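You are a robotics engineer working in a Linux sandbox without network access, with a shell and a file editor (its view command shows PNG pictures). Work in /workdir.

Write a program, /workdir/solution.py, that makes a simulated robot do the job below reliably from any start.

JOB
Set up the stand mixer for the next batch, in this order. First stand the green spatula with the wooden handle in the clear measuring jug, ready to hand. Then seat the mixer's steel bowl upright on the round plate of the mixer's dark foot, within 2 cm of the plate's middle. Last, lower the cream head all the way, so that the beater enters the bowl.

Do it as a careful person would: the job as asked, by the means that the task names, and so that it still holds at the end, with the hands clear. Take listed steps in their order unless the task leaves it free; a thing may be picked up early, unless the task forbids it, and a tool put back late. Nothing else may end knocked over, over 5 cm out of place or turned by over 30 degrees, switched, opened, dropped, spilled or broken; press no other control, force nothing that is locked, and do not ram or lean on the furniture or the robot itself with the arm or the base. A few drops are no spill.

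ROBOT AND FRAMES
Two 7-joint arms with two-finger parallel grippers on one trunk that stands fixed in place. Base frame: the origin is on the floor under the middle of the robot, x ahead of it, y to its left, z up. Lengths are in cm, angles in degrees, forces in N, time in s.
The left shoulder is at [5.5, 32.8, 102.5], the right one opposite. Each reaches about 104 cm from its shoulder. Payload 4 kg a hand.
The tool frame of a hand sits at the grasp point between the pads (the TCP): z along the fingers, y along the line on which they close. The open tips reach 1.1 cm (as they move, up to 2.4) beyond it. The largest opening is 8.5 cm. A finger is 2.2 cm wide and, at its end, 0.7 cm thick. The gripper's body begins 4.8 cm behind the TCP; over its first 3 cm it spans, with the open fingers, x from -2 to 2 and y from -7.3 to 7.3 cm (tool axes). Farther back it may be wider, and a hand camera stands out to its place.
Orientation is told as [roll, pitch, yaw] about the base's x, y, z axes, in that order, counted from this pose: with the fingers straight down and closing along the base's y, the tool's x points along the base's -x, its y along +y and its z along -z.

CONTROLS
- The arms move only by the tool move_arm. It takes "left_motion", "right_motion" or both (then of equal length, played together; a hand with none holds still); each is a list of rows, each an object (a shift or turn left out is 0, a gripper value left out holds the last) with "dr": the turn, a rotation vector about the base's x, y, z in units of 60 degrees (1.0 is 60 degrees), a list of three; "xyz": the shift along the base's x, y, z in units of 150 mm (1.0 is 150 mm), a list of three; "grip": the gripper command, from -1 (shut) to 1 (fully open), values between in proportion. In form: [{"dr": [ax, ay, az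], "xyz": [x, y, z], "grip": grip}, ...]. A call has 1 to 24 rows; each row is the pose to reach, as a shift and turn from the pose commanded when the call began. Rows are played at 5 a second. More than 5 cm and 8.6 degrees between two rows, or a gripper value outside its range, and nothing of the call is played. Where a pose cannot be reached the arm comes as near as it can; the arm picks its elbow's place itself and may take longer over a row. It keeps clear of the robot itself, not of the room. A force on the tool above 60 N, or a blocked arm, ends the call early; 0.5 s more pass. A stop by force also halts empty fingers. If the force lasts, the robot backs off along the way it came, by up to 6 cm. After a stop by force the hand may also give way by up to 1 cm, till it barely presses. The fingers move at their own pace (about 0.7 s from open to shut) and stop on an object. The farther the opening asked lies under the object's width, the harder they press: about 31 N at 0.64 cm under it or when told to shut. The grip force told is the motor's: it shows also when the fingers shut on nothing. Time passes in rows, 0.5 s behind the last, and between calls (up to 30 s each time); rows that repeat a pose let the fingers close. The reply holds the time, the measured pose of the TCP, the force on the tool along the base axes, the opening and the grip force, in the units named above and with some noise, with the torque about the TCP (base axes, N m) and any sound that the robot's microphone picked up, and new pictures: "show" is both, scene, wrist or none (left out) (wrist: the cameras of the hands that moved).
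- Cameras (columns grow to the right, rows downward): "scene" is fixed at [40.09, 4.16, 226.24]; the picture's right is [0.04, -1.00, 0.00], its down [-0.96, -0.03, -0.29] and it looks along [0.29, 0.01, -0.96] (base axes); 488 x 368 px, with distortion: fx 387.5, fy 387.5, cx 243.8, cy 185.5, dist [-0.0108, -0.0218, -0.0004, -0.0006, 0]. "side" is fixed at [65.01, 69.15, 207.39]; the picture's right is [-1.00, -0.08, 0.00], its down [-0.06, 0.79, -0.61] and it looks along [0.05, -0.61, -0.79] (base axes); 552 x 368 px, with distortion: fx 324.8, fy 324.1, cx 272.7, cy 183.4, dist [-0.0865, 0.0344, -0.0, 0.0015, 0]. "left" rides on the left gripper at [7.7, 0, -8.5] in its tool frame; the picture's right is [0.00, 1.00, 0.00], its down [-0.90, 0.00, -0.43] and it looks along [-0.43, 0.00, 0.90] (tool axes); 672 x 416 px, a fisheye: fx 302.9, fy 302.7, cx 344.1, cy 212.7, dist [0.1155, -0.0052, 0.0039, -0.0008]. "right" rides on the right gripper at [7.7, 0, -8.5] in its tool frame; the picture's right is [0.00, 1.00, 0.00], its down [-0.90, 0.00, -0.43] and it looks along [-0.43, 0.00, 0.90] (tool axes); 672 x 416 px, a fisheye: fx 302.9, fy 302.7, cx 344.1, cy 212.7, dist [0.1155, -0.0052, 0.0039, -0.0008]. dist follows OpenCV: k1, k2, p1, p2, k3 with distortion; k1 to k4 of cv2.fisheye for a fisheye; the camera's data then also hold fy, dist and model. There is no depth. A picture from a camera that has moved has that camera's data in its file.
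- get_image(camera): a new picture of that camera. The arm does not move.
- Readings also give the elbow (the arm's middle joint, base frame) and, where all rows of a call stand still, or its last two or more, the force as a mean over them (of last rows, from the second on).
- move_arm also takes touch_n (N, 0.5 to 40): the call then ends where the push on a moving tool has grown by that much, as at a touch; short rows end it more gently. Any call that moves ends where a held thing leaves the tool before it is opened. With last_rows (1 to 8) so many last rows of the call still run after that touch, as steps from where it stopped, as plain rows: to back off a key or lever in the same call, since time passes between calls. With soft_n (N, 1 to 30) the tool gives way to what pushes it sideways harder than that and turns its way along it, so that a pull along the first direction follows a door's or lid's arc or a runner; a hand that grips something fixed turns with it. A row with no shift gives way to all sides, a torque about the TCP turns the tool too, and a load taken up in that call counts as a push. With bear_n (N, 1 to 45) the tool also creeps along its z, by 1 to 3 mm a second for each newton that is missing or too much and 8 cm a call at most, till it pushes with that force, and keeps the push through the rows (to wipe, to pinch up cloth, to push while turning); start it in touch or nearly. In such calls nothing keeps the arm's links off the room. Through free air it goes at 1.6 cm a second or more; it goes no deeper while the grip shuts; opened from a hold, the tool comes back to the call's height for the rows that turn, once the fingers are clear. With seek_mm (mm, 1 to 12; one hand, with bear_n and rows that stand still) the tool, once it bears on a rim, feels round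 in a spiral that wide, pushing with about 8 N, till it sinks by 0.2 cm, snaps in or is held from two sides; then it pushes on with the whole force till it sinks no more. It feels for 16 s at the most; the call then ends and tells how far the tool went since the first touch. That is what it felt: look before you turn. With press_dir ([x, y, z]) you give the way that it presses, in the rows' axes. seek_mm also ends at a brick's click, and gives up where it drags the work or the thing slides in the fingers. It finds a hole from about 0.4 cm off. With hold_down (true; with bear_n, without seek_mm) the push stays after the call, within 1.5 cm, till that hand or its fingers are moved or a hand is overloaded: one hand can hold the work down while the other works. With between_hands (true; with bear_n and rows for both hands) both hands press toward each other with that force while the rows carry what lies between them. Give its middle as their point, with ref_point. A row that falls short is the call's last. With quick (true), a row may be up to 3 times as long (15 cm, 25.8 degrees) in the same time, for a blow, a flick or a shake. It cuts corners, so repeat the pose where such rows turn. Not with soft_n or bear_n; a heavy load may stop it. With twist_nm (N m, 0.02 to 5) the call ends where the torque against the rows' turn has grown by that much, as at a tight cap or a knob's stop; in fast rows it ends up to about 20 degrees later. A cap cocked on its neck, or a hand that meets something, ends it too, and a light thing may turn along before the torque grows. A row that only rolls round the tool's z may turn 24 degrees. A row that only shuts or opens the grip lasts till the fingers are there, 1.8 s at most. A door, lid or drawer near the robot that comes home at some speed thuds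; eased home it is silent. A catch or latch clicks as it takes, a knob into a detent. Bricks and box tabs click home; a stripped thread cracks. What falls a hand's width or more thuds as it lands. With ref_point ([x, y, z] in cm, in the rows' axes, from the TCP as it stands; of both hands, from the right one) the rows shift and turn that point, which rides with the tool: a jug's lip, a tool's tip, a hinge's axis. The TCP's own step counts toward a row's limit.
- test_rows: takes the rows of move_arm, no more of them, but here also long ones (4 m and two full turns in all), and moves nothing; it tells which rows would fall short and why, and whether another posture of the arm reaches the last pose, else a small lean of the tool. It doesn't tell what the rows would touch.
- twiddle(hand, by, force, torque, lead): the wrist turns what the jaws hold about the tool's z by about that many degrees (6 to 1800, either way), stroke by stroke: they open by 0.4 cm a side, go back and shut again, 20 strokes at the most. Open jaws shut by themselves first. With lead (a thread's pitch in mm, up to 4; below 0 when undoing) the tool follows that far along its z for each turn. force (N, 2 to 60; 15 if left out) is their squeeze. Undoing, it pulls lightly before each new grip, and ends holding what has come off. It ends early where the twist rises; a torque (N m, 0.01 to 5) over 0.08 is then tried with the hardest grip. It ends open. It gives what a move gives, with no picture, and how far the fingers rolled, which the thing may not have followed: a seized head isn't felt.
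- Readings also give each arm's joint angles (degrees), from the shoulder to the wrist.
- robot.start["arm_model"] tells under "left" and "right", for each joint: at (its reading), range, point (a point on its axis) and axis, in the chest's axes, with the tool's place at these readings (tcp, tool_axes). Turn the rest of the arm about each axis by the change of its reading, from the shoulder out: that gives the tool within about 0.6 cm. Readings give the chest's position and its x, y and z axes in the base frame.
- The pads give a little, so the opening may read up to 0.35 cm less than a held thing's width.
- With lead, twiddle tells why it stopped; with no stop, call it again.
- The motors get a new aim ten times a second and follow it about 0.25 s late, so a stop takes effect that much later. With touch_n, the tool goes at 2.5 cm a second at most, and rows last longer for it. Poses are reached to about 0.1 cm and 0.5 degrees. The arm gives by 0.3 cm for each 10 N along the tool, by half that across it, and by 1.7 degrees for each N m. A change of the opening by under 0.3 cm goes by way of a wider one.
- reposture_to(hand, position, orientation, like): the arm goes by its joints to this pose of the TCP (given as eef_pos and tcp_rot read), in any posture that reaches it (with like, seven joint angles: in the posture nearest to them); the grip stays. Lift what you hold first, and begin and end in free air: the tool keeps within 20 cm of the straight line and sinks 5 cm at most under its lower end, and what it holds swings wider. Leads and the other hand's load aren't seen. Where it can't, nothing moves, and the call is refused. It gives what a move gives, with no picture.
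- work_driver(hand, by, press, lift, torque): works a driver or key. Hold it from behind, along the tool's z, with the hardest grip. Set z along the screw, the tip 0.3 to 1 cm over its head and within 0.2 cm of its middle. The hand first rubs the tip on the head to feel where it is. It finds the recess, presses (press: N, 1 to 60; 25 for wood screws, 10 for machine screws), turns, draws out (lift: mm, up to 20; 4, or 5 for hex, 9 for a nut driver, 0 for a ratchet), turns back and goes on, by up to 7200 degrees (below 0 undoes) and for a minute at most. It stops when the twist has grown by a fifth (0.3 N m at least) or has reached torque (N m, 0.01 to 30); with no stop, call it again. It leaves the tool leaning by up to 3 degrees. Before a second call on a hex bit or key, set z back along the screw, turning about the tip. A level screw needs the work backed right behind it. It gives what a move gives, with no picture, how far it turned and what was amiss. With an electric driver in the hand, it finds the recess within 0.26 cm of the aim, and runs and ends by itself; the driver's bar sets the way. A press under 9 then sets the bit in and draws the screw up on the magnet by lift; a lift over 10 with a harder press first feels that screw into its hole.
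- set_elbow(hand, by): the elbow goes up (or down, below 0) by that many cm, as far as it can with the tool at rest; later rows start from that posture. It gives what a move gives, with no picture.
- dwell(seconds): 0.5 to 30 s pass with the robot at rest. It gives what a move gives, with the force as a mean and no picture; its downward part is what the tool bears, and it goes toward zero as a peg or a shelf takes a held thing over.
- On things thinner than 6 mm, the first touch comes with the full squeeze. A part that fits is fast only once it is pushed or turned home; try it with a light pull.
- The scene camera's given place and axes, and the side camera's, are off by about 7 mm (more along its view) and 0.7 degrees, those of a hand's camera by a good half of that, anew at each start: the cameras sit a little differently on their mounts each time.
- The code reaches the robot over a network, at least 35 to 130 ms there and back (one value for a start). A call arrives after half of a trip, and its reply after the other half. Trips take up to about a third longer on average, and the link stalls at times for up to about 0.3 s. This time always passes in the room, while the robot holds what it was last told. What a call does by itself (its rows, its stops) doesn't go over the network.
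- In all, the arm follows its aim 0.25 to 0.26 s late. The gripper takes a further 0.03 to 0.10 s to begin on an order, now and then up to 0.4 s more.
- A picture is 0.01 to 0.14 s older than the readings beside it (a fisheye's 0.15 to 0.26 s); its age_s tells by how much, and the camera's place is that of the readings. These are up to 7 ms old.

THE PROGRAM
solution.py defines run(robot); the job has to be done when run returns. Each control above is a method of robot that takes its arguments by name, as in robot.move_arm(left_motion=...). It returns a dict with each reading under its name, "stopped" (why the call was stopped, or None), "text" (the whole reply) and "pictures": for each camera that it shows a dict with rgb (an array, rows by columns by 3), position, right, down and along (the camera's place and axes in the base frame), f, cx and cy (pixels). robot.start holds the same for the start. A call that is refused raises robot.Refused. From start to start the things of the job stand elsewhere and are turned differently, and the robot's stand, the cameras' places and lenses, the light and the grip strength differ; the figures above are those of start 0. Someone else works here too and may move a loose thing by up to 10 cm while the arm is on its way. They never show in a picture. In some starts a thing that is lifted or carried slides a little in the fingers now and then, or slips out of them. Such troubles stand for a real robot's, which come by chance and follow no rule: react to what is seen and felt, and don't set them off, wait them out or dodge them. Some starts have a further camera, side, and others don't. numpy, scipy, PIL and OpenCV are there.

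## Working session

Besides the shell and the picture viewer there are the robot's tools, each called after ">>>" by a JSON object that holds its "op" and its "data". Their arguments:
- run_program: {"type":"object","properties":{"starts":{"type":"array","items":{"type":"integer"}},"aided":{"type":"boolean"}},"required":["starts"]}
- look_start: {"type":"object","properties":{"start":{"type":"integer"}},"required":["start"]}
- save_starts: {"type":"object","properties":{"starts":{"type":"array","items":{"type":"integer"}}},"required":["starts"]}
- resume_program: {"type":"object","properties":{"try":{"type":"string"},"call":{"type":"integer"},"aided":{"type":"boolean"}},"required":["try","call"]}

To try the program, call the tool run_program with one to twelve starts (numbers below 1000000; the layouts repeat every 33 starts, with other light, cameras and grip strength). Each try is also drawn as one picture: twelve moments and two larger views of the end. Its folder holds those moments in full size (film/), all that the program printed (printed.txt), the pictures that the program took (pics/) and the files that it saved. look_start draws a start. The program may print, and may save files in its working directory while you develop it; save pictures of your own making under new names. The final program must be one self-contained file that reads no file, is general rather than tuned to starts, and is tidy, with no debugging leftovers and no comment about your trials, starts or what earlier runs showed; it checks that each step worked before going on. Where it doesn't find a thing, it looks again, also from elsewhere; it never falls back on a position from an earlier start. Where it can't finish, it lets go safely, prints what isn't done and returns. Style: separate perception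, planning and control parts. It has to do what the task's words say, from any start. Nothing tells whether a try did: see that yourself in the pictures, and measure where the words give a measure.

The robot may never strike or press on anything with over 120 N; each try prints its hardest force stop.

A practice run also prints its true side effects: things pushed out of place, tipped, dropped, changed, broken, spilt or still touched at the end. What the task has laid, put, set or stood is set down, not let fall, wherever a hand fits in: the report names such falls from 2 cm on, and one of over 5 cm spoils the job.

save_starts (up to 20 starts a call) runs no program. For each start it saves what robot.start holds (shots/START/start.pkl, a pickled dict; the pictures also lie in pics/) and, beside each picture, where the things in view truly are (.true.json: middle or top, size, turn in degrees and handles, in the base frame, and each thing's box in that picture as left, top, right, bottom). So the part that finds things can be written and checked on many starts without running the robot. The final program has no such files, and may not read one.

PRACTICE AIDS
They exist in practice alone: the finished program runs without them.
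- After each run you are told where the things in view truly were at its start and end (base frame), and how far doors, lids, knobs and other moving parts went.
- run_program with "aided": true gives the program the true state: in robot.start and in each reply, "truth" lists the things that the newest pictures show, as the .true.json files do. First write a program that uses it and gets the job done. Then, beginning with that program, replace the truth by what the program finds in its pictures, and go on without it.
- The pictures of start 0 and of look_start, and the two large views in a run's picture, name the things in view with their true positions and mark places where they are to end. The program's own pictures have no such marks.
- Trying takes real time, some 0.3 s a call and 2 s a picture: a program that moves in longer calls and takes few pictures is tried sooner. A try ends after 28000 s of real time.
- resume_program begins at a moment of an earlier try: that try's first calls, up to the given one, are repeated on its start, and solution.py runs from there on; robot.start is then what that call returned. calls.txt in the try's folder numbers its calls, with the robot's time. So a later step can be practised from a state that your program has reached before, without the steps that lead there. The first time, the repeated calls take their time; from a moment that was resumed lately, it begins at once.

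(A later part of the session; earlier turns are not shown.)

View /workdir/dev/m0.png

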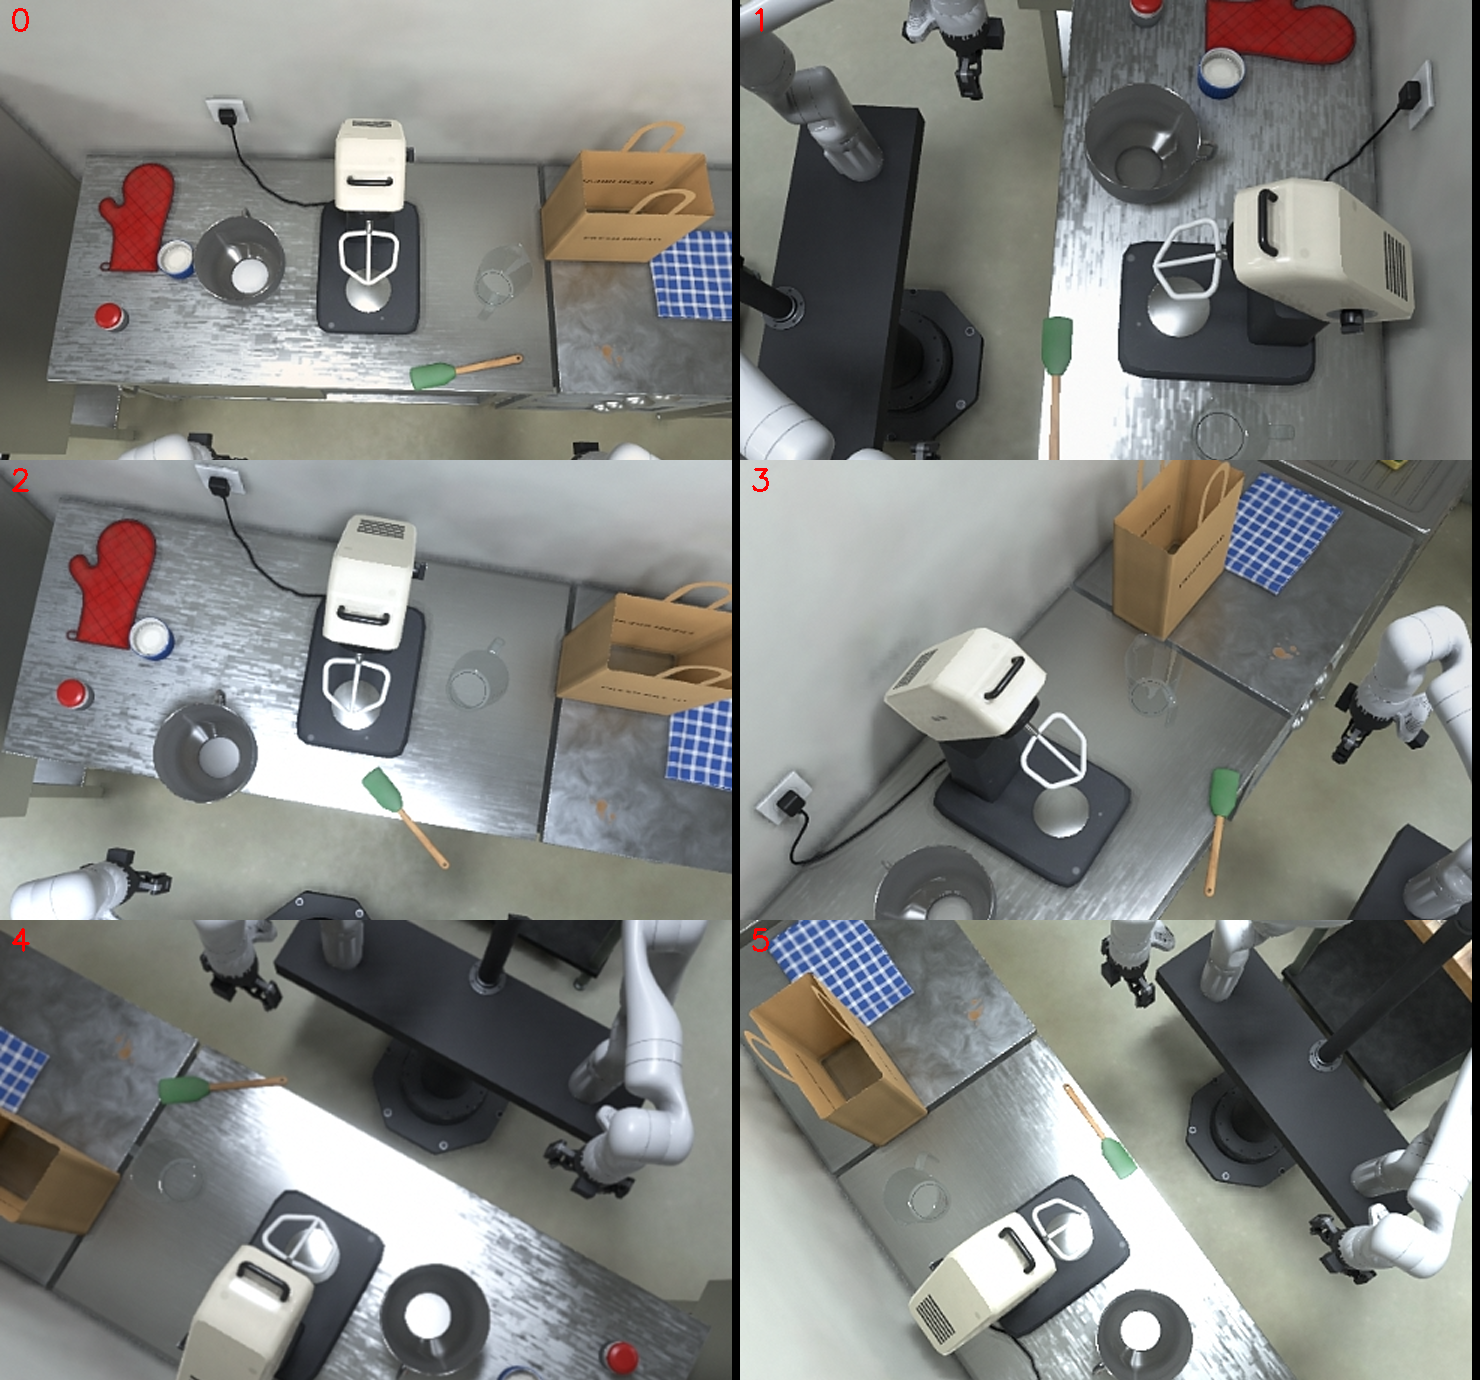

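View /workdir/dev/m1.png

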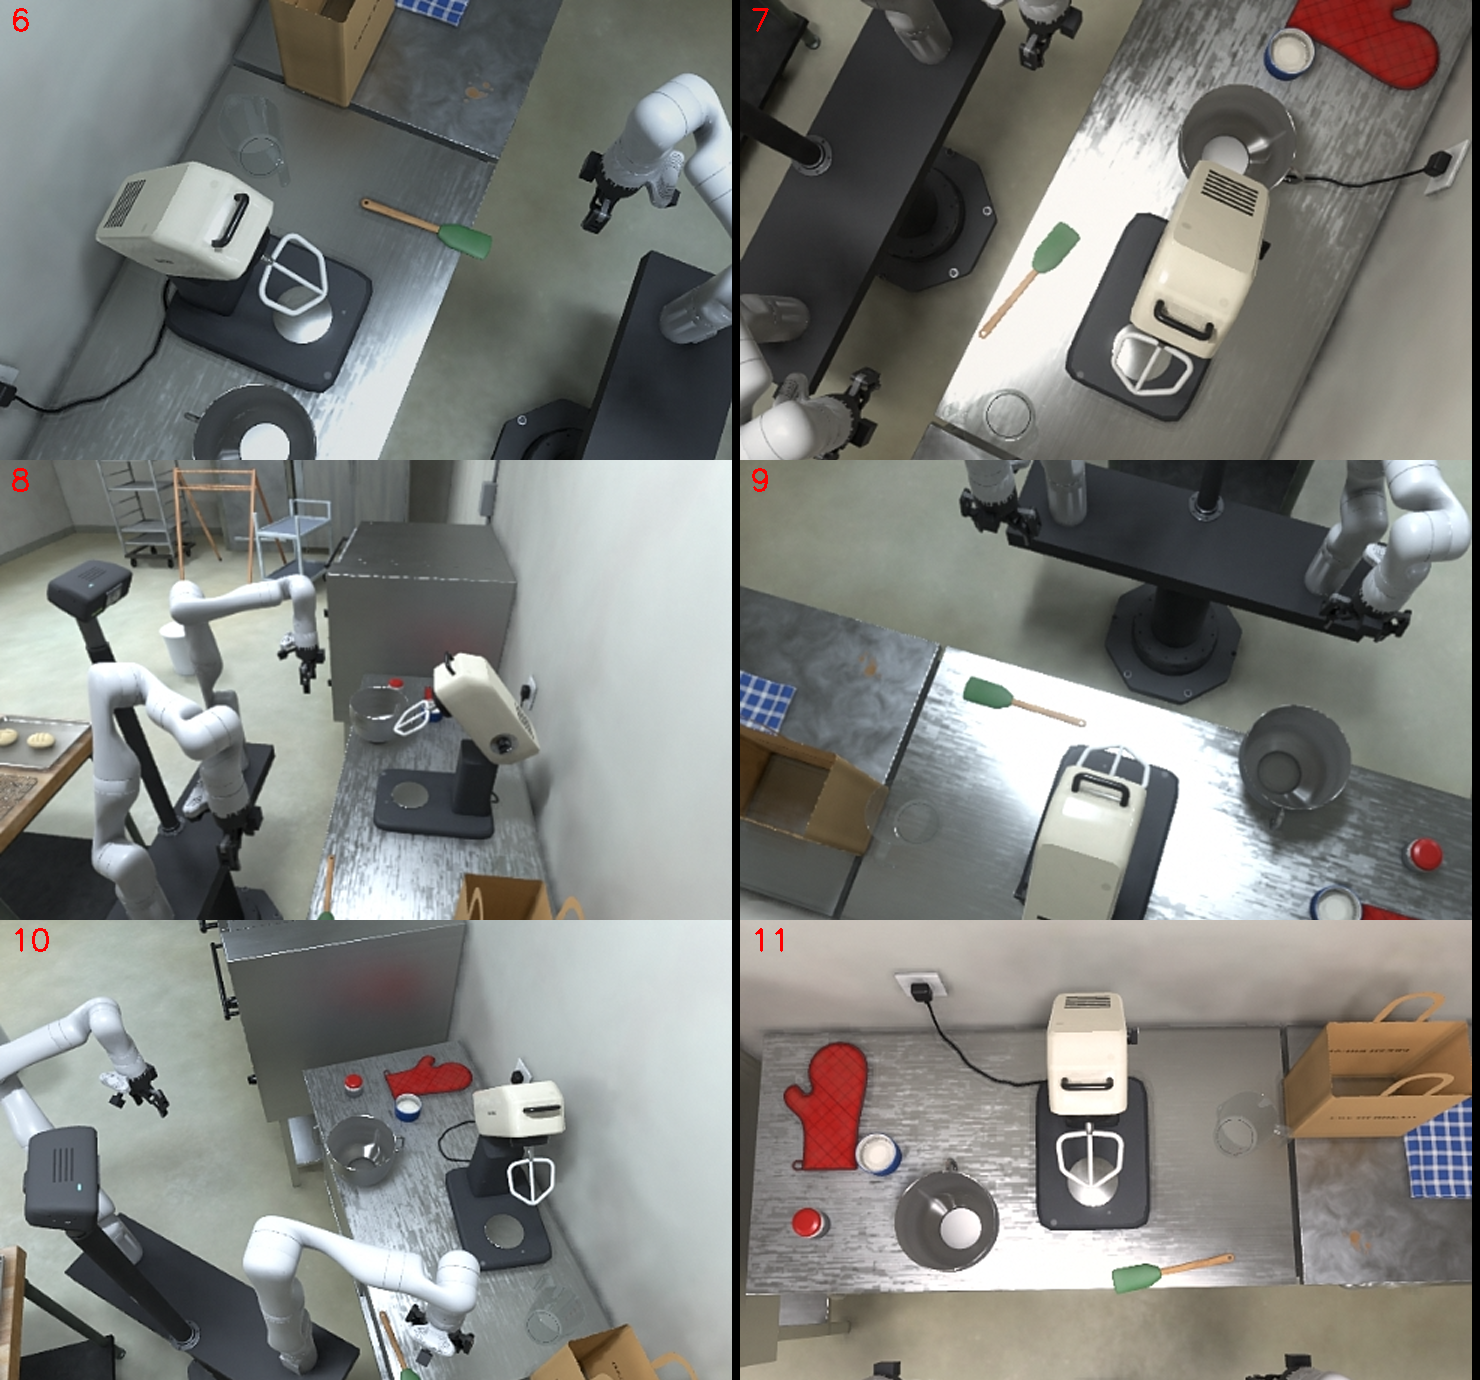

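View /workdir/dev/m2.png

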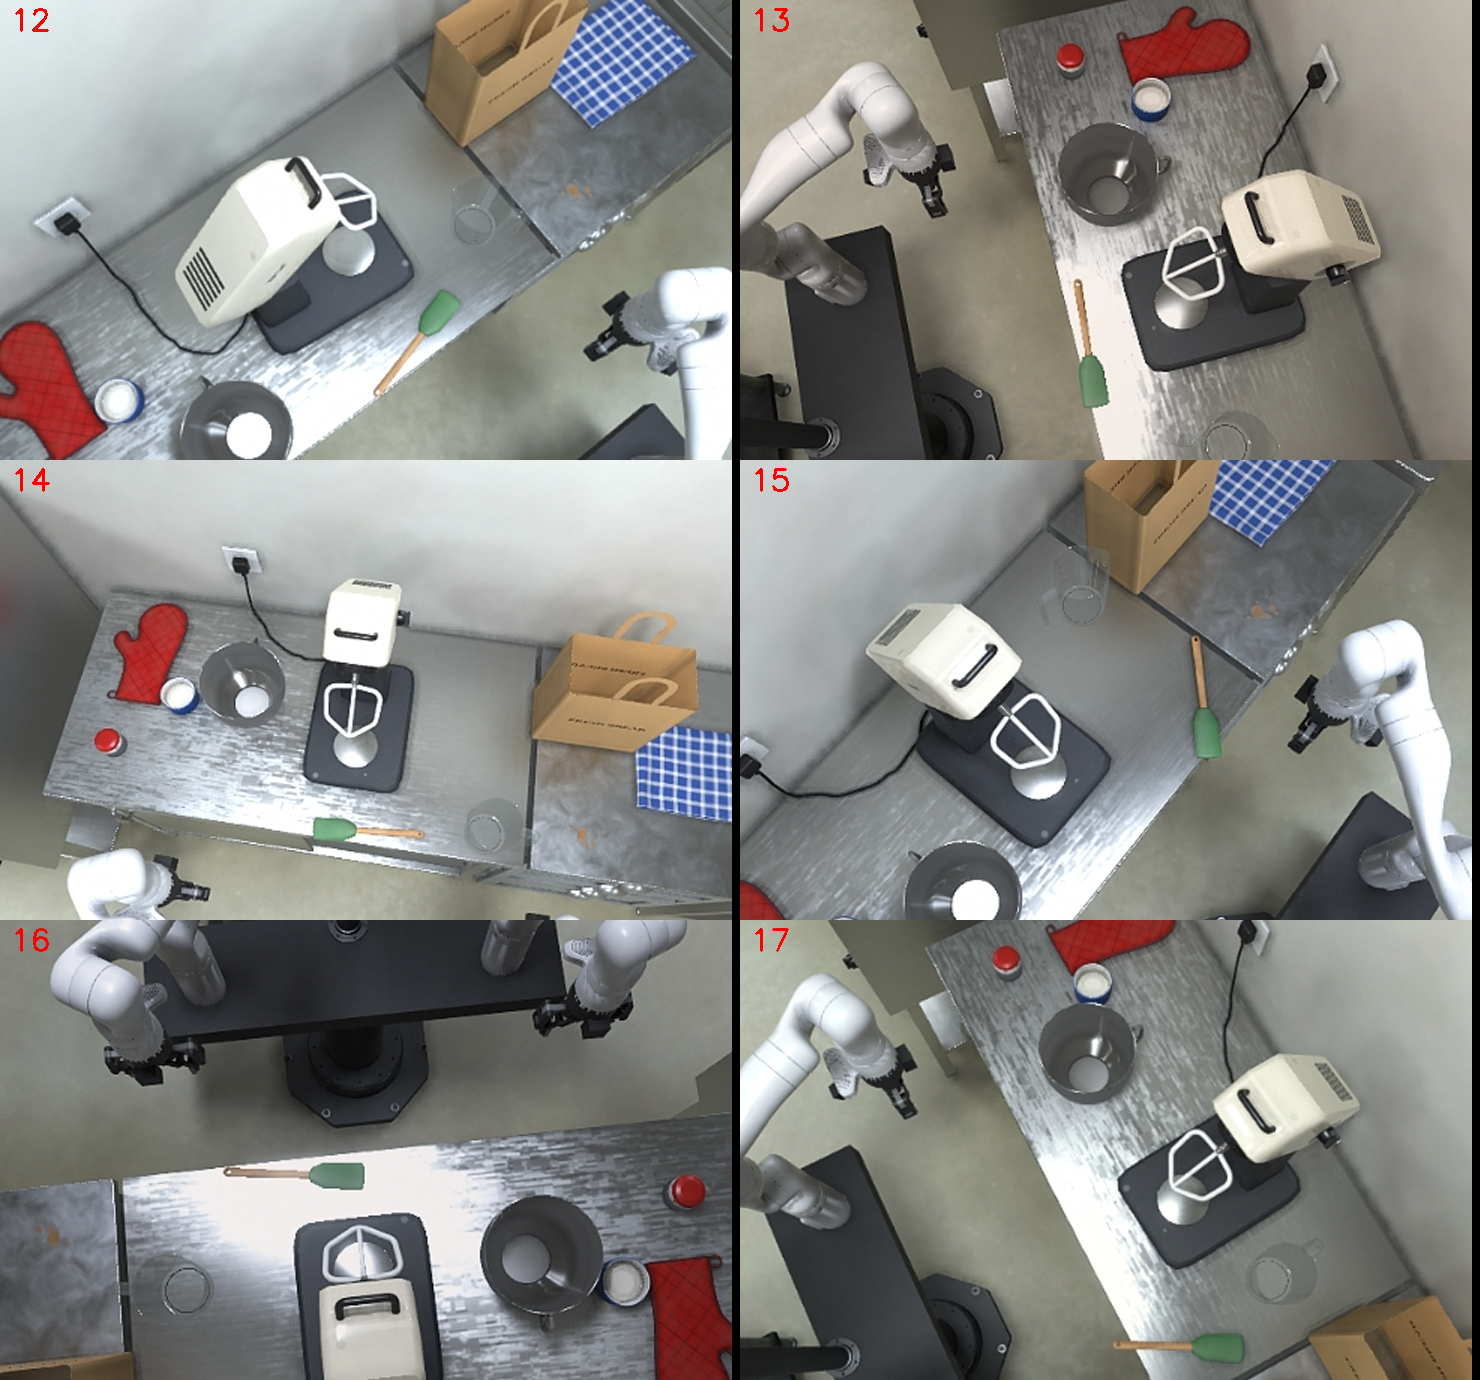

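View /workdir/dev/m3.png

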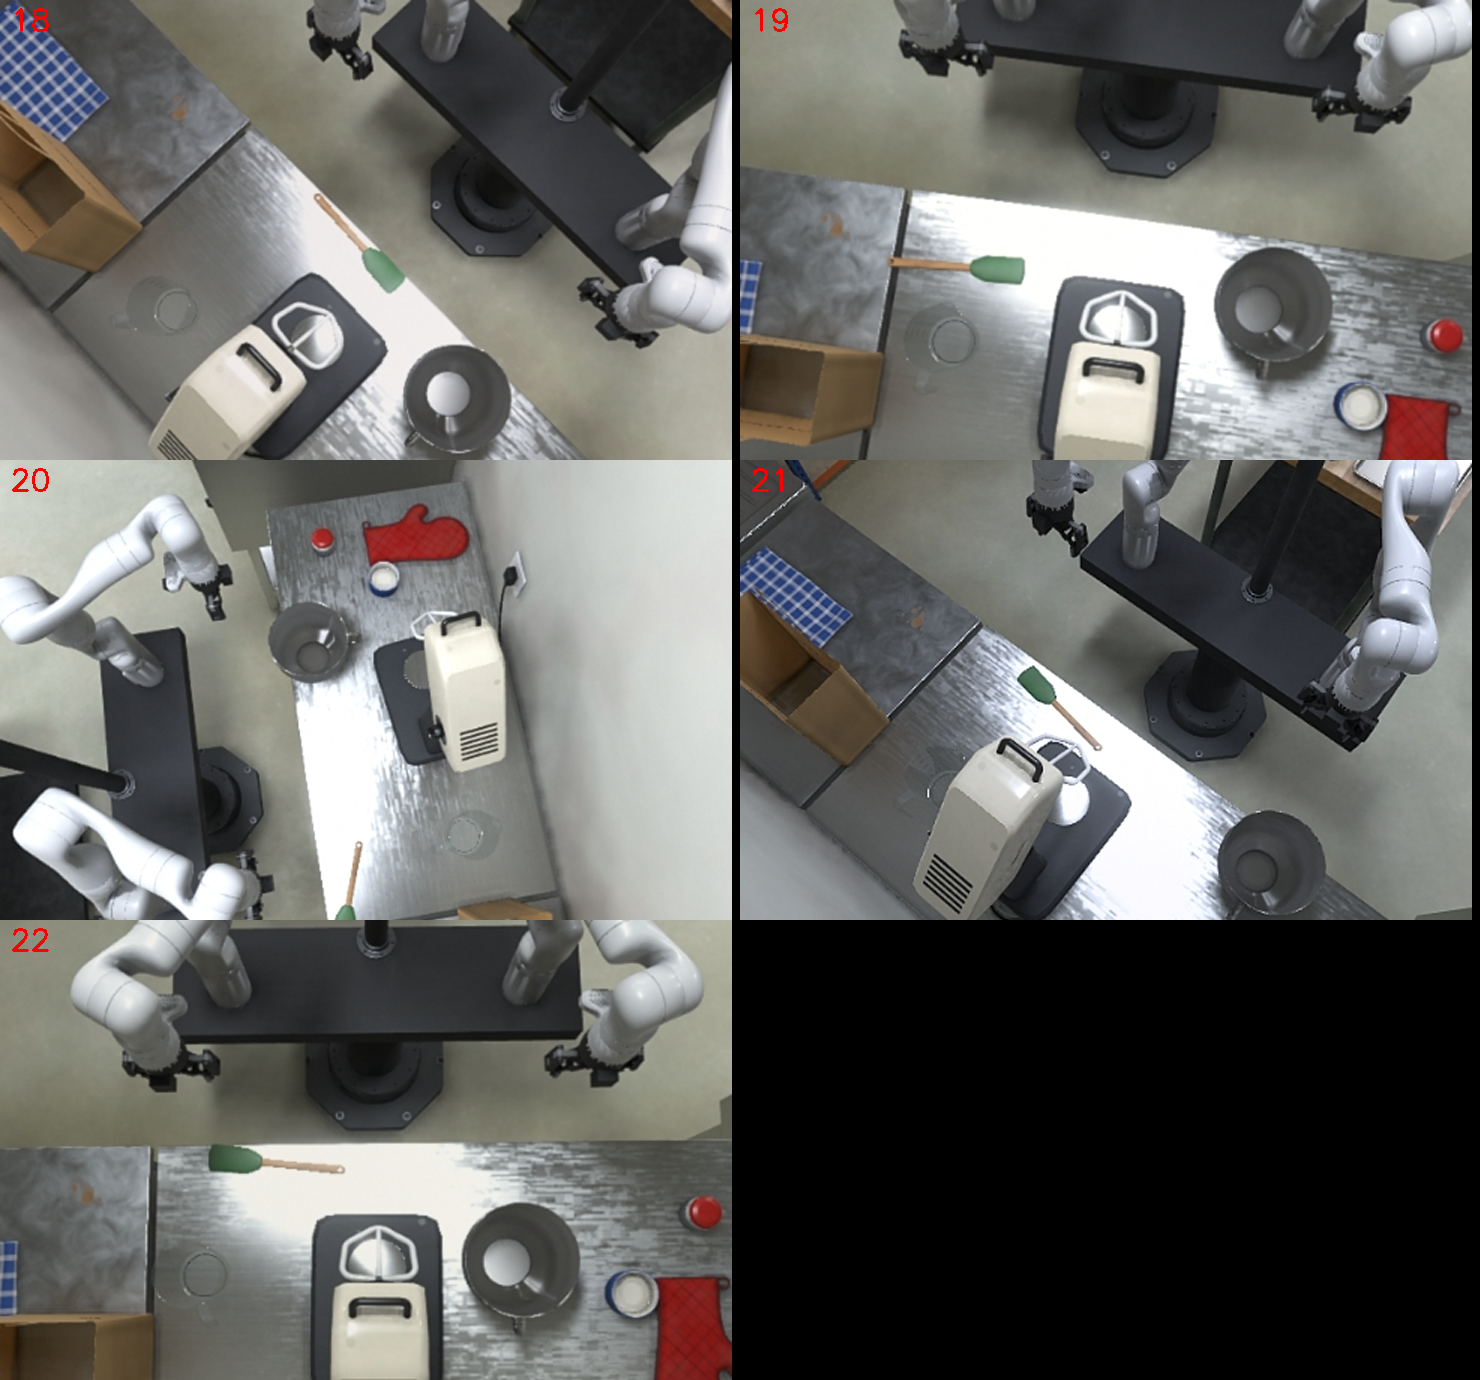

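```bash
cd /workdir; cat > dev/base.py <<'E'
import numpy as np, cv2, json, pickle, time
from scipy.spatial.transform import Rotation as Rot
R0=np.diag([-1.,1,-1])
def unit(v): v=np.asarray(v,float); return v/np.linalg.norm(v)
def rot(v): return Rot.from_rotvec(v).as_matrix()
def pose(r,h): return np.array(r[h+'_eef_pos'],float), Rot.from_euler('xyz',r[h+'_tcp_rot'],degrees=True).as_matrix()@R0
def euler(R): return [float(a) for a in Rot.from_matrix(R@R0).as_euler('xyz',degrees=True)]
def frame(z,x):
    z=unit(z); x=np.asarray(x,float); x=unit(x-z*(x@z)); return np.column_stack([x,np.cross(z,x),z])
CAM=np.array([7.7,0,-8.5]); CA=np.radians(25.5)
def campose(eye,target,up=(0,0,1)):
    a=unit(np.array(target,float)-eye); u=np.asarray(up,float); u=unit(u-a*(u@a))
    z=a*np.cos(CA)+u*np.sin(CA); x=-a*np.sin(CA)+u*np.cos(CA)
    R=frame(z,x); return np.asarray(eye,float)-R@CAM,R
class Ctl:
    def __init__(s,robot): s.robot=robot; s.r=robot.start
    def q(s,h): return np.array(s.r[h+'_joint angles'])
    def path(s,h,poses,**kw):
        poses=list(poses)
        while poses:
            p0,Ra=pose(s.r,h); chunk,poses=poses[:24],poses[24:]
            rows=[{'xyz':list((p-p0)/15),'dr':list(Rot.from_matrix(R@Ra.T).as_rotvec()/np.radians(60))} for p,R in chunk]
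            s.r=s.robot.move_arm(**{h+'_motion':rows},**kw)
            if s.r['stopped']: print('STOP',s.r['stopped']); break
        return s.r
    def line(s,h,p,R,step=4,ang=7,**kw):
        p0,Ra=pose(s.r,h); v=Rot.from_matrix(R@Ra.T).as_rotvec()
        n=int(max(np.linalg.norm(p-p0)/step,np.degrees(np.linalg.norm(v))/ang))+1
        return s.path(h,[(p0+(p-p0)*t,rot(v*t)@Ra) for t in np.arange(1,n+1)/n],**kw)
    def grip(s,h,g,**kw):
        s.r=s.robot.move_arm(**{h+'_motion':[{'grip':g}]},**kw); return s.r
    def rep(s,h,msg=''):
        p,R=pose(s.r,h); print(msg,h,'t',s.r['clock'],'p',p,'rot',s.r[h+'_tcp_rot'],'q',s.r[h+'_joint angles'],'elb',s.r[h+'_elbow'],'F',s.r[h+'_ft_force'],'T',s.r[h+'_torque'],'open',s.r[h+'_opening'],s.r[h+'_grasp_force'])
E
cat > dev/ex1.py <<'E'
def run(robot):
    c=Ctl(robot)
    print(robot.start.get('truth'))
    for h in ('left','right'):
        p,R=pose(c.r,h)
        c.line(h,p+[0,0,12],R); c.rep(h)
        p,R=pose(c.r,h)
        t=robot.test_rows(**{h+'_motion':[{'dr':[0,0,1.0]},{'dr':[0,0,-1.0]},{'xyz':[5,0,0]}]}); print(t)
        c.path(h,[(p,rot([0,0,-np.radians(a)])@R) for a in np.arange(7.5,181,7.5)]); c.rep(h,'rolled')
    print(c.r['text'])
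    views={'left':[((50,30,135),(83,30,97)),((60,34,125),(83,34,97)),((55,34,104),(83,34,98)),((55,34,112),(83,34,98)),((62,40,128),(85,5,112)),((72,45,128),(85,5,115)),((80,45,130),(85,5,118)),((55,20,125),(85,5,115)),((45,5,125),(85,5,115)),((48,5,108),(85,5,108)),((50,5,145),(85,5,120)),((40,30,135),(83,0,100))],
           'right':[((50,-30,135),(80,-20,95)),((60,-26,125),(80,-26,95)),((70,-26,125),(80,-26,93)),((55,-26,104),(80,-26,97)),((60,-26,112),(80,-26,97)),((55,-19,118),(60,-18.5,90)),((66,-34,125),(85,5,112)),((60,-20,135),(85,5,120)),((40,-30,135),(83,0,100))]}
    for h in views:
        for e,t in views[h]:
            p,R=campose(np.array(e,float),t)
            c.line(h,p,R); c.rep(h,'view %s err %.1f'%(e,np.linalg.norm(pose(c.r,h)[0]-p)))
            c.r=robot.dwell(seconds=0.5)
            r=robot.get_image(camera=h)
    print(r['text']); print(r.keys())
E
cat dev/base.py dev/ex1.py > solution.py
```

```text
(no output)
```

>>> {"op": "run_program", "data": {"starts": [0], "aided": true}}

```text
start 0: the program ran to its end; ended at 69 s after 69 calls; force stops 0; side effects: none; picture: runs/003_start0/film.png
truly, at the start (base frame, cm): silicone spatula middle [59.8, -18.5, 90.6], turned 102.0 degrees; jug top [79.9, -25.9, 90.4], turned 155.0 degrees; mixer bowl middle [83.3, 34.3, 97.5], turned 0.0 degrees; stand mixer middle [84.7, 5.0, 101.2], turned -90.0 degrees; stand mixer head middle [94.3, 5.0, 126.2], turned to 50.0 degrees (shut 0.0, open 50.0)
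truly, at the end (base frame, cm): silicone spatula middle [59.8, -18.5, 90.6], turned 102.0 degrees; jug top [79.9, -25.9, 90.4], turned 155.0 degrees; mixer bowl middle [83.3, 34.3, 97.5], turned 0.0 degrees; stand mixer middle [84.7, 5.0, 101.2], turned -90.0 degrees; stand mixer head middle [94.3, 5.0, 126.2], turned to 50.0 degrees (shut 0.0, open 50.0); stand mixer beater middle [77.3, 5.0, 122.4], turned to 0.0 degrees (shut 0.0, open 180.0)
truly, parts that move: stand mixer head turns from 0 (shut) to 50 (open) degrees: 50 at the start, 50 to 50 on the way, 50 at the end; stand mixer beater turns from 0 (shut) to 180 (open) degrees: 0 at the start, 0 to 0 on the way, 0 at the end; dial turns from 0 (shut) to 355 (open) degrees: 0 at the start, 0 to 0 on the way, 0 at the end; stand mixer speed dial turns from 0 (shut) to 120 (open) degrees: 0 at the start, 0 to 0 on the way, 0 at the end
 46.8 p [ 57.33   5.09 135.76] rot [-0.7, 80.3, 179.3] q [-75.5, -11.5, -113.5, 90.1, -110.5, -37.7, 95.2] elb [2.5, 24.93, 143.45] F [0.5, -0.4, 0.9] T [0.01, 0.01, -0.02] open 8.53 0.1
view (40, 30, 135) err 0.2 left t 50.5 p [ 45.94  25.94 126.3 ] rot [-0.8, 81.7, 144.4] q [-87.0, 62.1, -139.3, 127.3, -93.5, -34.4, 131.6] elb [6.19, 70.05, 122.29] F [0.2, -0.9, 0.3] T [-0.02, -0.02, 0.03] open 8.53 0.1
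view (50, -30, 135) err 17.4 right t 52.4 p [ 37.36 -33.57 124.65] rot [0.4, -0.4, -29.8] q [-121.2, -22.1, -76.1, 65.6, -24.9, 117.3, -175.7] elb [13.63, -18.65, 141.22] F [-0.9, 0.3, 0.0] T [-0.01, -0.02, 0.0] open 8.54 0.2
view (60, -26, 125) err 28.8 right t 54.2 p [ 37.55 -33.6  124.45] rot [1.1, -0.5, -30.8] q [-121.7, -22.9, -74.6, 66.2, -26.4, 117.4, -175.4] elb [14.3, -17.9, 140.93] F [0.2, -0.9, 0.0] T [0.0, 0.0, 0.04] open 8.54 0.0
view (70, -26, 125) err 34.9 right t 56.2 p [ 37.81 -33.59 124.26] rot [1.7, -0.7, -31.8] q [-122.3, -23.8, -73.4, 66.7, -27.9, 117.4, -175.2] elb [14.36, -17.49, 140.9] F [-0.4, 0.4, -0.7] T [0.02, 0.04, -0.04] open 8.54 0.1
view (55, -26, 104) err 36.6 right t 58.3 p [ 38.93 -33.25 122.83] rot [6.6, 1.0, -35.8] q [-126.2, -25.7, -71.7, 70.0, -34.5, 117.5, -175.4] elb [16.14, -17.19, 140.13] F [-0.2, 0.9, -0.2] T [0.03, 0.02, 0.03] open 8.54 0.1
view (60, -26, 112) err 34.7 right t 60.2 p [ 39.19 -33.27 122.53] rot [7.7, 1.2, -36.8] q [-127.0, -26.3, -70.9, 70.9, -36.0, 117.6, -175.3] elb [16.51, -16.96, 139.96] F [-0.4, -0.7, 0.2] T [-0.02, 0.01, 0.0] open 8.54 0.1
view (55, -19, 118) err 25.5 right t 62.0 p [ 39.34 -33.18 122.27] rot [8.5, 1.1, -38.2] q [-126.9, -27.1, -69.3, 72.0, -37.4, 117.4, -175.4] elb [17.36, -16.54, 139.41] F [-0.1, 0.1, 0.3] T [-0.01, 0.0, 0.01] open 8.54 0.1
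view (66, -34, 125) err 31.9 right t 64.1 p [ 39.44 -33.19 122.14] rot [8.5, 1.1, -38.2] q [-127.1, -27.2, -69.5, 72.1, -37.5, 117.3, -175.4] elb [17.27, -16.66, 139.8] F [0.0, -0.4, 0.4] T [0.01, 0.02, -0.02] open 8.54 0.0
view (60, -20, 135) err 33.6 right t 66.0 p [ 39.43 -33.19 122.15] rot [8.9, 1.5, -38.2] q [-127.5, -27.0, -69.9, 72.1, -37.7, 117.5, -175.4] elb [17.08, -16.95, 139.44] F [-0.8, -0.9, 0.5] T [0.01, -0.01, 0.01] open 8.54 0.0
view (40, -30, 135) err 10.7 right t 67.9 p [ 39.53 -33.21 122.  ] rot [9.6, 1.4, -38.7] q [-127.3, -26.9, -69.5, 72.8, -38.2, 117.0, -175.6] elb [17.11, -17.22, 139.61] F [-0.5, 0.5, 0.7] T [-0.02, -0.03, -0.01] open 8.54 0.1
taken
dict_keys(['stopped', 'text', 'taken', 'truth', 'pictures'])
```

```bash
cd /workdir; ls runs/003_start0 runs/003_start0/pics | head -70; cut -c1-420 runs/003_start0/printed.txt | head -60; head -20 runs/003_start0/calls.txt
```

```text
runs/003_start0:
calls.txt
film
film.png
pics
printed.txt
solution.py

runs/003_start0/pics:
000_left.json
000_left.png
000_right.json
000_right.png
000_scene.json
000_scene.png
000_side.json
000_side.png
011_left.json
011_left.png
014_left.json
014_left.png
018_left.json
018_left.png
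021_left.json
021_left.png
025_left.json
025_left.png
028_left.json
028_left.png
031_left.json
031_left.png
035_left.json
035_left.png
039_left.json
039_left.png
042_left.json
042_left.png
046_left.json
046_left.png
049_left.json
049_left.png
053_right.json
053_right.png
056_right.json
056_right.png
059_right.json
059_right.png
063_right.json
063_right.png
066_right.json
066_right.png
069_right.json
069_right.png
073_right.json
073_right.png
076_right.json
076_right.png
079_right.json
079_right.png
[{'name': 'silicone spatula', 'centre': [59.8, -18.5, 90.6], 'size': [26.6, 5.4, 1.3], 'yaw': 102.0, 'tilt': 0, 'foot_top_z': [90.0, 91.3], 'handles': [[60.8, -23.3, 90.7]]}, {'name': 'jug', 'top': [79.9, -25.9, 90.4], 'size': [7.2, 7.2], 'yaw': 155.0}, {'name': 'mixer bowl', 'centre': [83.3, 34.3, 97.5], 'size': [23.7, 20.0, 15.0], 'yaw': 0.0, 'tilt': 0, 'foot_top_z': [90.0, 105.0], 'handles': [[94.5, 34.3, 100.0]]}
 left t 1.4 p [ 37.34  33.43 124.88] rot [0.0, -0.1, 0.0] q [-120.2, -14.5, -90.4, 64.7, -16.0, 114.2, -156.9] elb [10.46, 23.0, 143.02] F [-0.2, -0.1, 0.7] T [0.03, 0.01, -0.02] open 8.53 0.0
{'stopped': None, 'text': 'left hand would fall short: row 1, 2, 3 (row 1: joint 6, 7 at its end (1 is at the shoulder); short by 0.1 cm and 32.0 degrees; no clear posture reaches the last pose from here)', 'left hand would fall short': 'row 1, 2, 3 (row 1: joint 6, 7 at its end (1 is at the shoulder); short by 0.1 cm and 32.0 degrees; no clear posture reaches the last pose from here)', 'truth': [{'name': 'silicone s
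rolled left t 6.8 p [ 37.36  33.52 124.98] rot [0.1, -0.2, 180.0] q [-139.6, -5.9, -126.6, 64.6, -5.1, 112.0, 10.9] elb [8.87, 28.69, 144.09] F [0.9, 0.0, -0.1] T [0.01, -0.02, 0.0] open 8.53 0.0
 right t 8.2 p [ 37.38 -33.6  125.  ] rot [-0.1, -0.1, 0.0] q [-121.0, -18.8, -82.5, 64.4, -20.9, 116.4, -150.7] elb [12.52, -20.44, 141.84] F [0.7, -0.1, -0.1] T [-0.01, -0.03, 0.04] open 8.54 0.1
{'stopped': None, 'text': 'right hand would fall short: row 2, 3 (row 2: joint 6, 7 at its end (1 is at the shoulder); short by 0.2 cm and 32.0 degrees; no clear posture reaches the last pose from here)', 'right hand would fall short': 'row 2, 3 (row 2: joint 6, 7 at its end (1 is at the shoulder); short by 0.2 cm and 32.0 degrees; no clear posture reaches the last pose from here)', 'truth': [{'name': 'silicone spatu
rolled right t 9.8 p [ 37.35 -33.61 124.8 ] rot [0.1, -0.5, -29.0] q [-121.1, -22.0, -76.4, 65.2, -24.4, 117.4, -175.3] elb [13.53, -18.49, 141.41] F [-0.3, 0.4, -0.4] T [0.04, -0.02, 0.03] open 8.54 0.0
clock: 9.8
left_eef_pos: [37.36, 33.54, 124.99]
left_tcp_rot: [0.1, -0.2, -179.8]
left_ft_force: [0.2, -0.3, -0.5]
left_torque: [0.0, -0.02, 0.01]
left_opening: 8.53
left_grasp_force: 0.1
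left_joint angles: [-139.6, -6.0, -126.4, 64.5, -5.2, 112.1, 10.9]
left_elbow: [8.87, 28.69, 144.09]
right_eef_pos: [37.35, -33.61, 124.8]
right_tcp_rot: [0.1, -0.5, -29.0]
right_ft_force: [-0.3, 0.4, -0.4]
right_torque: [0.04, -0.02, 0.03]
right_opening: 8.54
right_grasp_force: 0.0
right_joint angles: [-121.1, -22.0, -76.4, 65.2, -24.4, 117.4, -175.3]
right_elbow: [13.53, -18.49, 141.41]
right hand out of reach, approached as far as the arm can: row 5 (row 5: joint 6, 7 at its end (1 is at the shoulder); short by 0.2 cm and 8.0 degrees)
right joints allow a turn about the tool's z of: [0.0, -360.0]
chest position: [0.01, 0.01, 102.47]
chest axes: [[1.0, 0.0, 0.0], [0.0, 1.0, 0.0], [0.0, 0.0, 1.0]]
view (50, 30, 135) err 0.2 left t 12.4 p [ 54.57  29.94 124.43] rot [-0.5, 66.4, 179.8] q [-147.9, 14.6, -158.5, 115.5, 49.4, 16.8, -47.7] elb [-3.61, 36.9, 143.26] F [0.5, -0.1, 0.2] T [-0.02, 0.01, 0.04] open 8.53 0.1
view (60, 34, 125) err 0.1 left t 15.0 p [ 64.44  34.06 114.53] rot [-0.5, 65.0, 179.2] q [-145.5, -8.0, -134.1, 115.9, 61.0, -14.6, -60.5] elb [10.39, 28.29, 143.91] F [-0.9, 0.5, 0.0] T [-0.04, -0.01, 0.03] open 8.53 0.0
view (55, 34, 104) err 0.1 left t 18.9 p [65.08 33.92 98.47] rot [-179.9, 76.7, 0.4] q [-154.0, -72.4, -138.4, 131.9, -18.3, -111.3, -44.2] elb [41.71, 14.02, 115.11] F [-0.6, 0.7, -1.7] T [0.01, -0.13, 0.0] open 8.53 0.1
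view (55, 34, 112) err 0.2 left t 21.1 p [ 63.46  34.15 104.16] rot [17.1, 89.2, -163.0] q [-145.3, -53.1, -118.8, 139.5, 9.8, -90.7, -45.2] elb [32.96, 12.55, 127.08] F [0.8, -0.2, 0.7] T [-0.02, 0.02, -0.03] open 8.53 0.1
view (62, 40, 128) err 2.8 left t 24.4 p [ 66.3   32.49 118.31] rot [179.7, 86.5, -47.6] q [-175.4, -45.8, -118.9, 100.0, 56.0, -117.4, -60.7] elb [36.75, 28.94, 131.57] F [0.2, 0.0, -0.2] T [0.04, 0.0, 0.0] open 8.53 0.1
view (72, 45, 128) err 9.7 left t 26.5 p [ 66.48  32.37 118.42] rot [179.3, 86.5, -48.5] q [-175.5, -46.0, -119.1, 99.3, 55.9, -117.4, -61.1] elb [36.7, 29.02, 131.37] F [0.4, -0.2, -0.5] T [0.01, 0.0, 0.04] open 8.53 0.1
view (80, 45, 130) err 15.7 left t 28.4 p [ 66.7   32.37 118.52] rot [179.2, 86.5, -48.6] q [-175.5, -46.0, -119.2, 98.9, 55.7, -117.1, -61.4] elb [36.7, 29.02, 131.37] F [-0.1, -0.2, 0.2] T [-0.01, 0.01, -0.01] open 8.53 0.0
view (55, 20, 125) err 0.2 left t 31.1 p [ 63.5   15.61 118.61] rot [176.9, 81.0, -29.8] q [-130.9, -36.0, -115.2, 128.8, 25.3, -86.3, -44.3] elb [21.33, 12.8, 136.44] F [0.0, 0.3, 0.3] T [0.02, -0.04, 0.01] open 8.53 0.1
view (45, 5, 125) err 0.3 left t 35.9 p [ 54.93   5.24 119.24] rot [-178.9, 78.7, 1.3] q [-77.5, -80.4, -72.4, 123.7, 10.2, -23.7, -86.3] elb [-3.96, -7.39, 108.94] F [0.2, 0.0, 0.4] T [-0.02, -0.04, 0.03] open 8.53 0.0
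view (48, 5, 108) err 1.2 left t 39.2 p [ 58.43   4.91 105.75] rot [179.3, 65.5, -0.8] q [-85.5, -118.5, -79.1, 117.7, -35.7, -15.3, -82.8] elb [2.25, -3.32, 81.73] F [-0.3, -0.6, 0.5] T [0.01, 0.0, -0.01] open 8.53 0.1
view (50, 5, 145) err 0.4 left t 46.8 p [ 57.33   5.09 135.76] rot [-0.7, 80.3, 179.3] q [-75.5, -11.5, -113.5, 90.1, -110.5, -37.7, 95.2] elb [2.5, 24.93, 143.45] F [0.5, -0.4, 0.9] T [0.01, 0.01, -0.02] open 8.53 0.1
view (40, 30, 135) err 0.2 left t 50.5 p [ 45.94  25.94 126.3 ] rot [-0.8, 81.7, 144.4] q [-87.0, 62.1, -139.3, 127.3, -93.5, -34.4, 131.6] elb [6.19, 70.05, 122.29] F [0.2, -0.9, 0.3] T [-0.02, -0.02, 0.03] open 8.53 0.1
view (50, -30, 135) err 17.4 right t 52.4 p [ 37.36 -33.57 124.65] rot [0.4, -0.4, -29.8] q [-121.2, -22.1, -76.1, 65.6, -24.9, 117.3, -175.7] elb [13.63, -18.65, 141.22] F [-0.9, 0.3, 0.0] T [-0.01, -0.02, 0.0] open 8.54 0.2
view (60, -26, 125) err 28.8 right t 54.2 p [ 37.55 -33.6  124.45] rot [1.1, -0.5, -30.8] q [-121.7, -22.9, -74.6, 66.2, -26.4, 117.4, -175.4] elb [14.3, -17.9, 140.93] F [0.2, -0.9, 0.0] T [0.0, 0.0, 0.04] open 8.54 0.0
view (70, -26, 125) err 34.9 right t 56.2 p [ 37.81 -33.59 124.26] rot [1.7, -0.7, -31.8] q [-122.3, -23.8, -73.4, 66.7, -27.9, 117.4, -175.2] elb [14.36, -17.49, 140.9] F [-0.4, 0.4, -0.7] T [0.02, 0.04, -0.04] open 8.54 0.1
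view (55, -26, 104) err 36.6 right t 58.3 p [ 38.93 -33.25 122.83] rot [6.6, 1.0, -35.8] q [-126.2, -25.7, -71.7, 70.0, -34.5, 117.5, -175.4] elb [16.14, -17.19, 140.13] F [-0.2, 0.9, -0.2] T [0.03, 0.02, 0.03] open 8.54 0.1
view (60, -26, 112) err 34.7 right t 60.2 p [ 39.19 -33.27 122.53] rot [7.7, 1.2, -36.8] q [-127.0, -26.3, -70.9, 70.9, -36.0, 117.6, -175.3] elb [16.51, -16.96, 139.96] F [-0.4, -0.7, 0.2] T [-0.02, 0.01, 0.0] open 8.54 0.1
view (55, -19, 118) err 25.5 right t 62.0 p [ 39.34 -33.18 122.27] rot [8.5, 1.1, -38.2] q [-126.9, -27.1, -69.3, 72.0, -37.4, 117.4, -175.4] elb [17.36, -16.54, 139.41] F [-0.1, 0.1, 0.3] T [-0.01, 0.0, 0.01] open 8.54 0.1
view (66, -34, 125) err 31.9 right t 64.1 p [ 39.44 -33.19 122.14] rot [8.5, 1.1, -38.2] q [-127.1, -27.2, -69.5, 72.1, -37.5, 117.3, -175.4] elb [17.27, -16.66, 139.8] F [0.0, -0.4, 0.4] T [0.01, 0.02, -0.02] open 8.54 0.0
view (60, -20, 135) err 33.6 right t 66.0 p [ 39.43 -33.19 122.15] rot [8.9, 1.5, -38.2] q [-127.5, -27.0, -69.9, 72.1, -37.7, 117.5, -175.4] elb [17.08, -16.95, 139.44] F [-0.8, -0.9, 0.5] T [0.01, -0.01, 0.01] open 8.54 0.0
view (40, -30, 135) err 10.7 right t 67.9 p [ 39.53 -33.21 122.  ] rot [9.6, 1.4, -38.7] q [-127.3, -26.9, -69.5, 72.8, -38.2, 117.0, -175.6] elb [17.11, -17.22, 139.61] F [-0.5, 0.5, 0.7] T [-0.02, -0.03, -0.01] open 8.54 0.1
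taken
dict_keys(['stopped', 'text', 'taken', 'truth', 'pictures'])
1 1.4 s move_arm
2 1.5 s test_rows
3 6.8 s move_arm
4 8.2 s move_arm
5 8.2 s test_rows
6 9.8 s move_arm
7 12.4 s move_arm
8 13.5 s dwell
9 13.5 s get_image
10 15.0 s move_arm
11 16.1 s dwell
12 16.1 s get_image
13 18.9 s move_arm
14 19.9 s dwell
15 20.0 s get_image
16 21.1 s move_arm
17 22.2 s dwell
18 22.2 s get_image
19 24.4 s move_arm
20 25.5 s dwell
```

```bash
cd /workdir; cat > dev/tile.py <<'E'
import sys,cv2,numpy as np,os
out,cols,scale,flip=sys.argv[1],int(sys.argv[2]),float(sys.argv[3]),int(sys.argv[4])
ims=[]
for f in sys.argv[5:]:
    im=cv2.imread(f)
    if flip and ('left' in f or 'right' in f): im=im[::-1,::-1].copy()
    im=cv2.resize(im,None,fx=scale,fy=scale,interpolation=cv2.INTER_CUBIC if scale>1 else cv2.INTER_AREA)
    cv2.putText(im,os.path.basename(f)[:-4],(5,18),0,.55,(0,0,255),2); ims.append(im)
H=max(i.shape[0] for i in ims);W=max(i.shape[1] for i in ims)
ims=[np.pad(i,((0,H-i.shape[0]),(0,W-i.shape[1]),(0,0))) for i in ims]
while len(ims)%cols: ims.append(np.zeros_like(ims[0]))
cv2.imwrite(out,np.vstack([np.hstack(ims[i:i+cols]) for i in range(0,len(ims),cols)]))
E
cd runs/003_start0/pics; python ../../../dev/tile.py ../../../dev/t.png 2 1.1 1 011_left.png 014_left.png 018_left.png 021_left.png 025_left.png 035_left.png 042_left.png 049_left.png
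```

```text
(no output)
```

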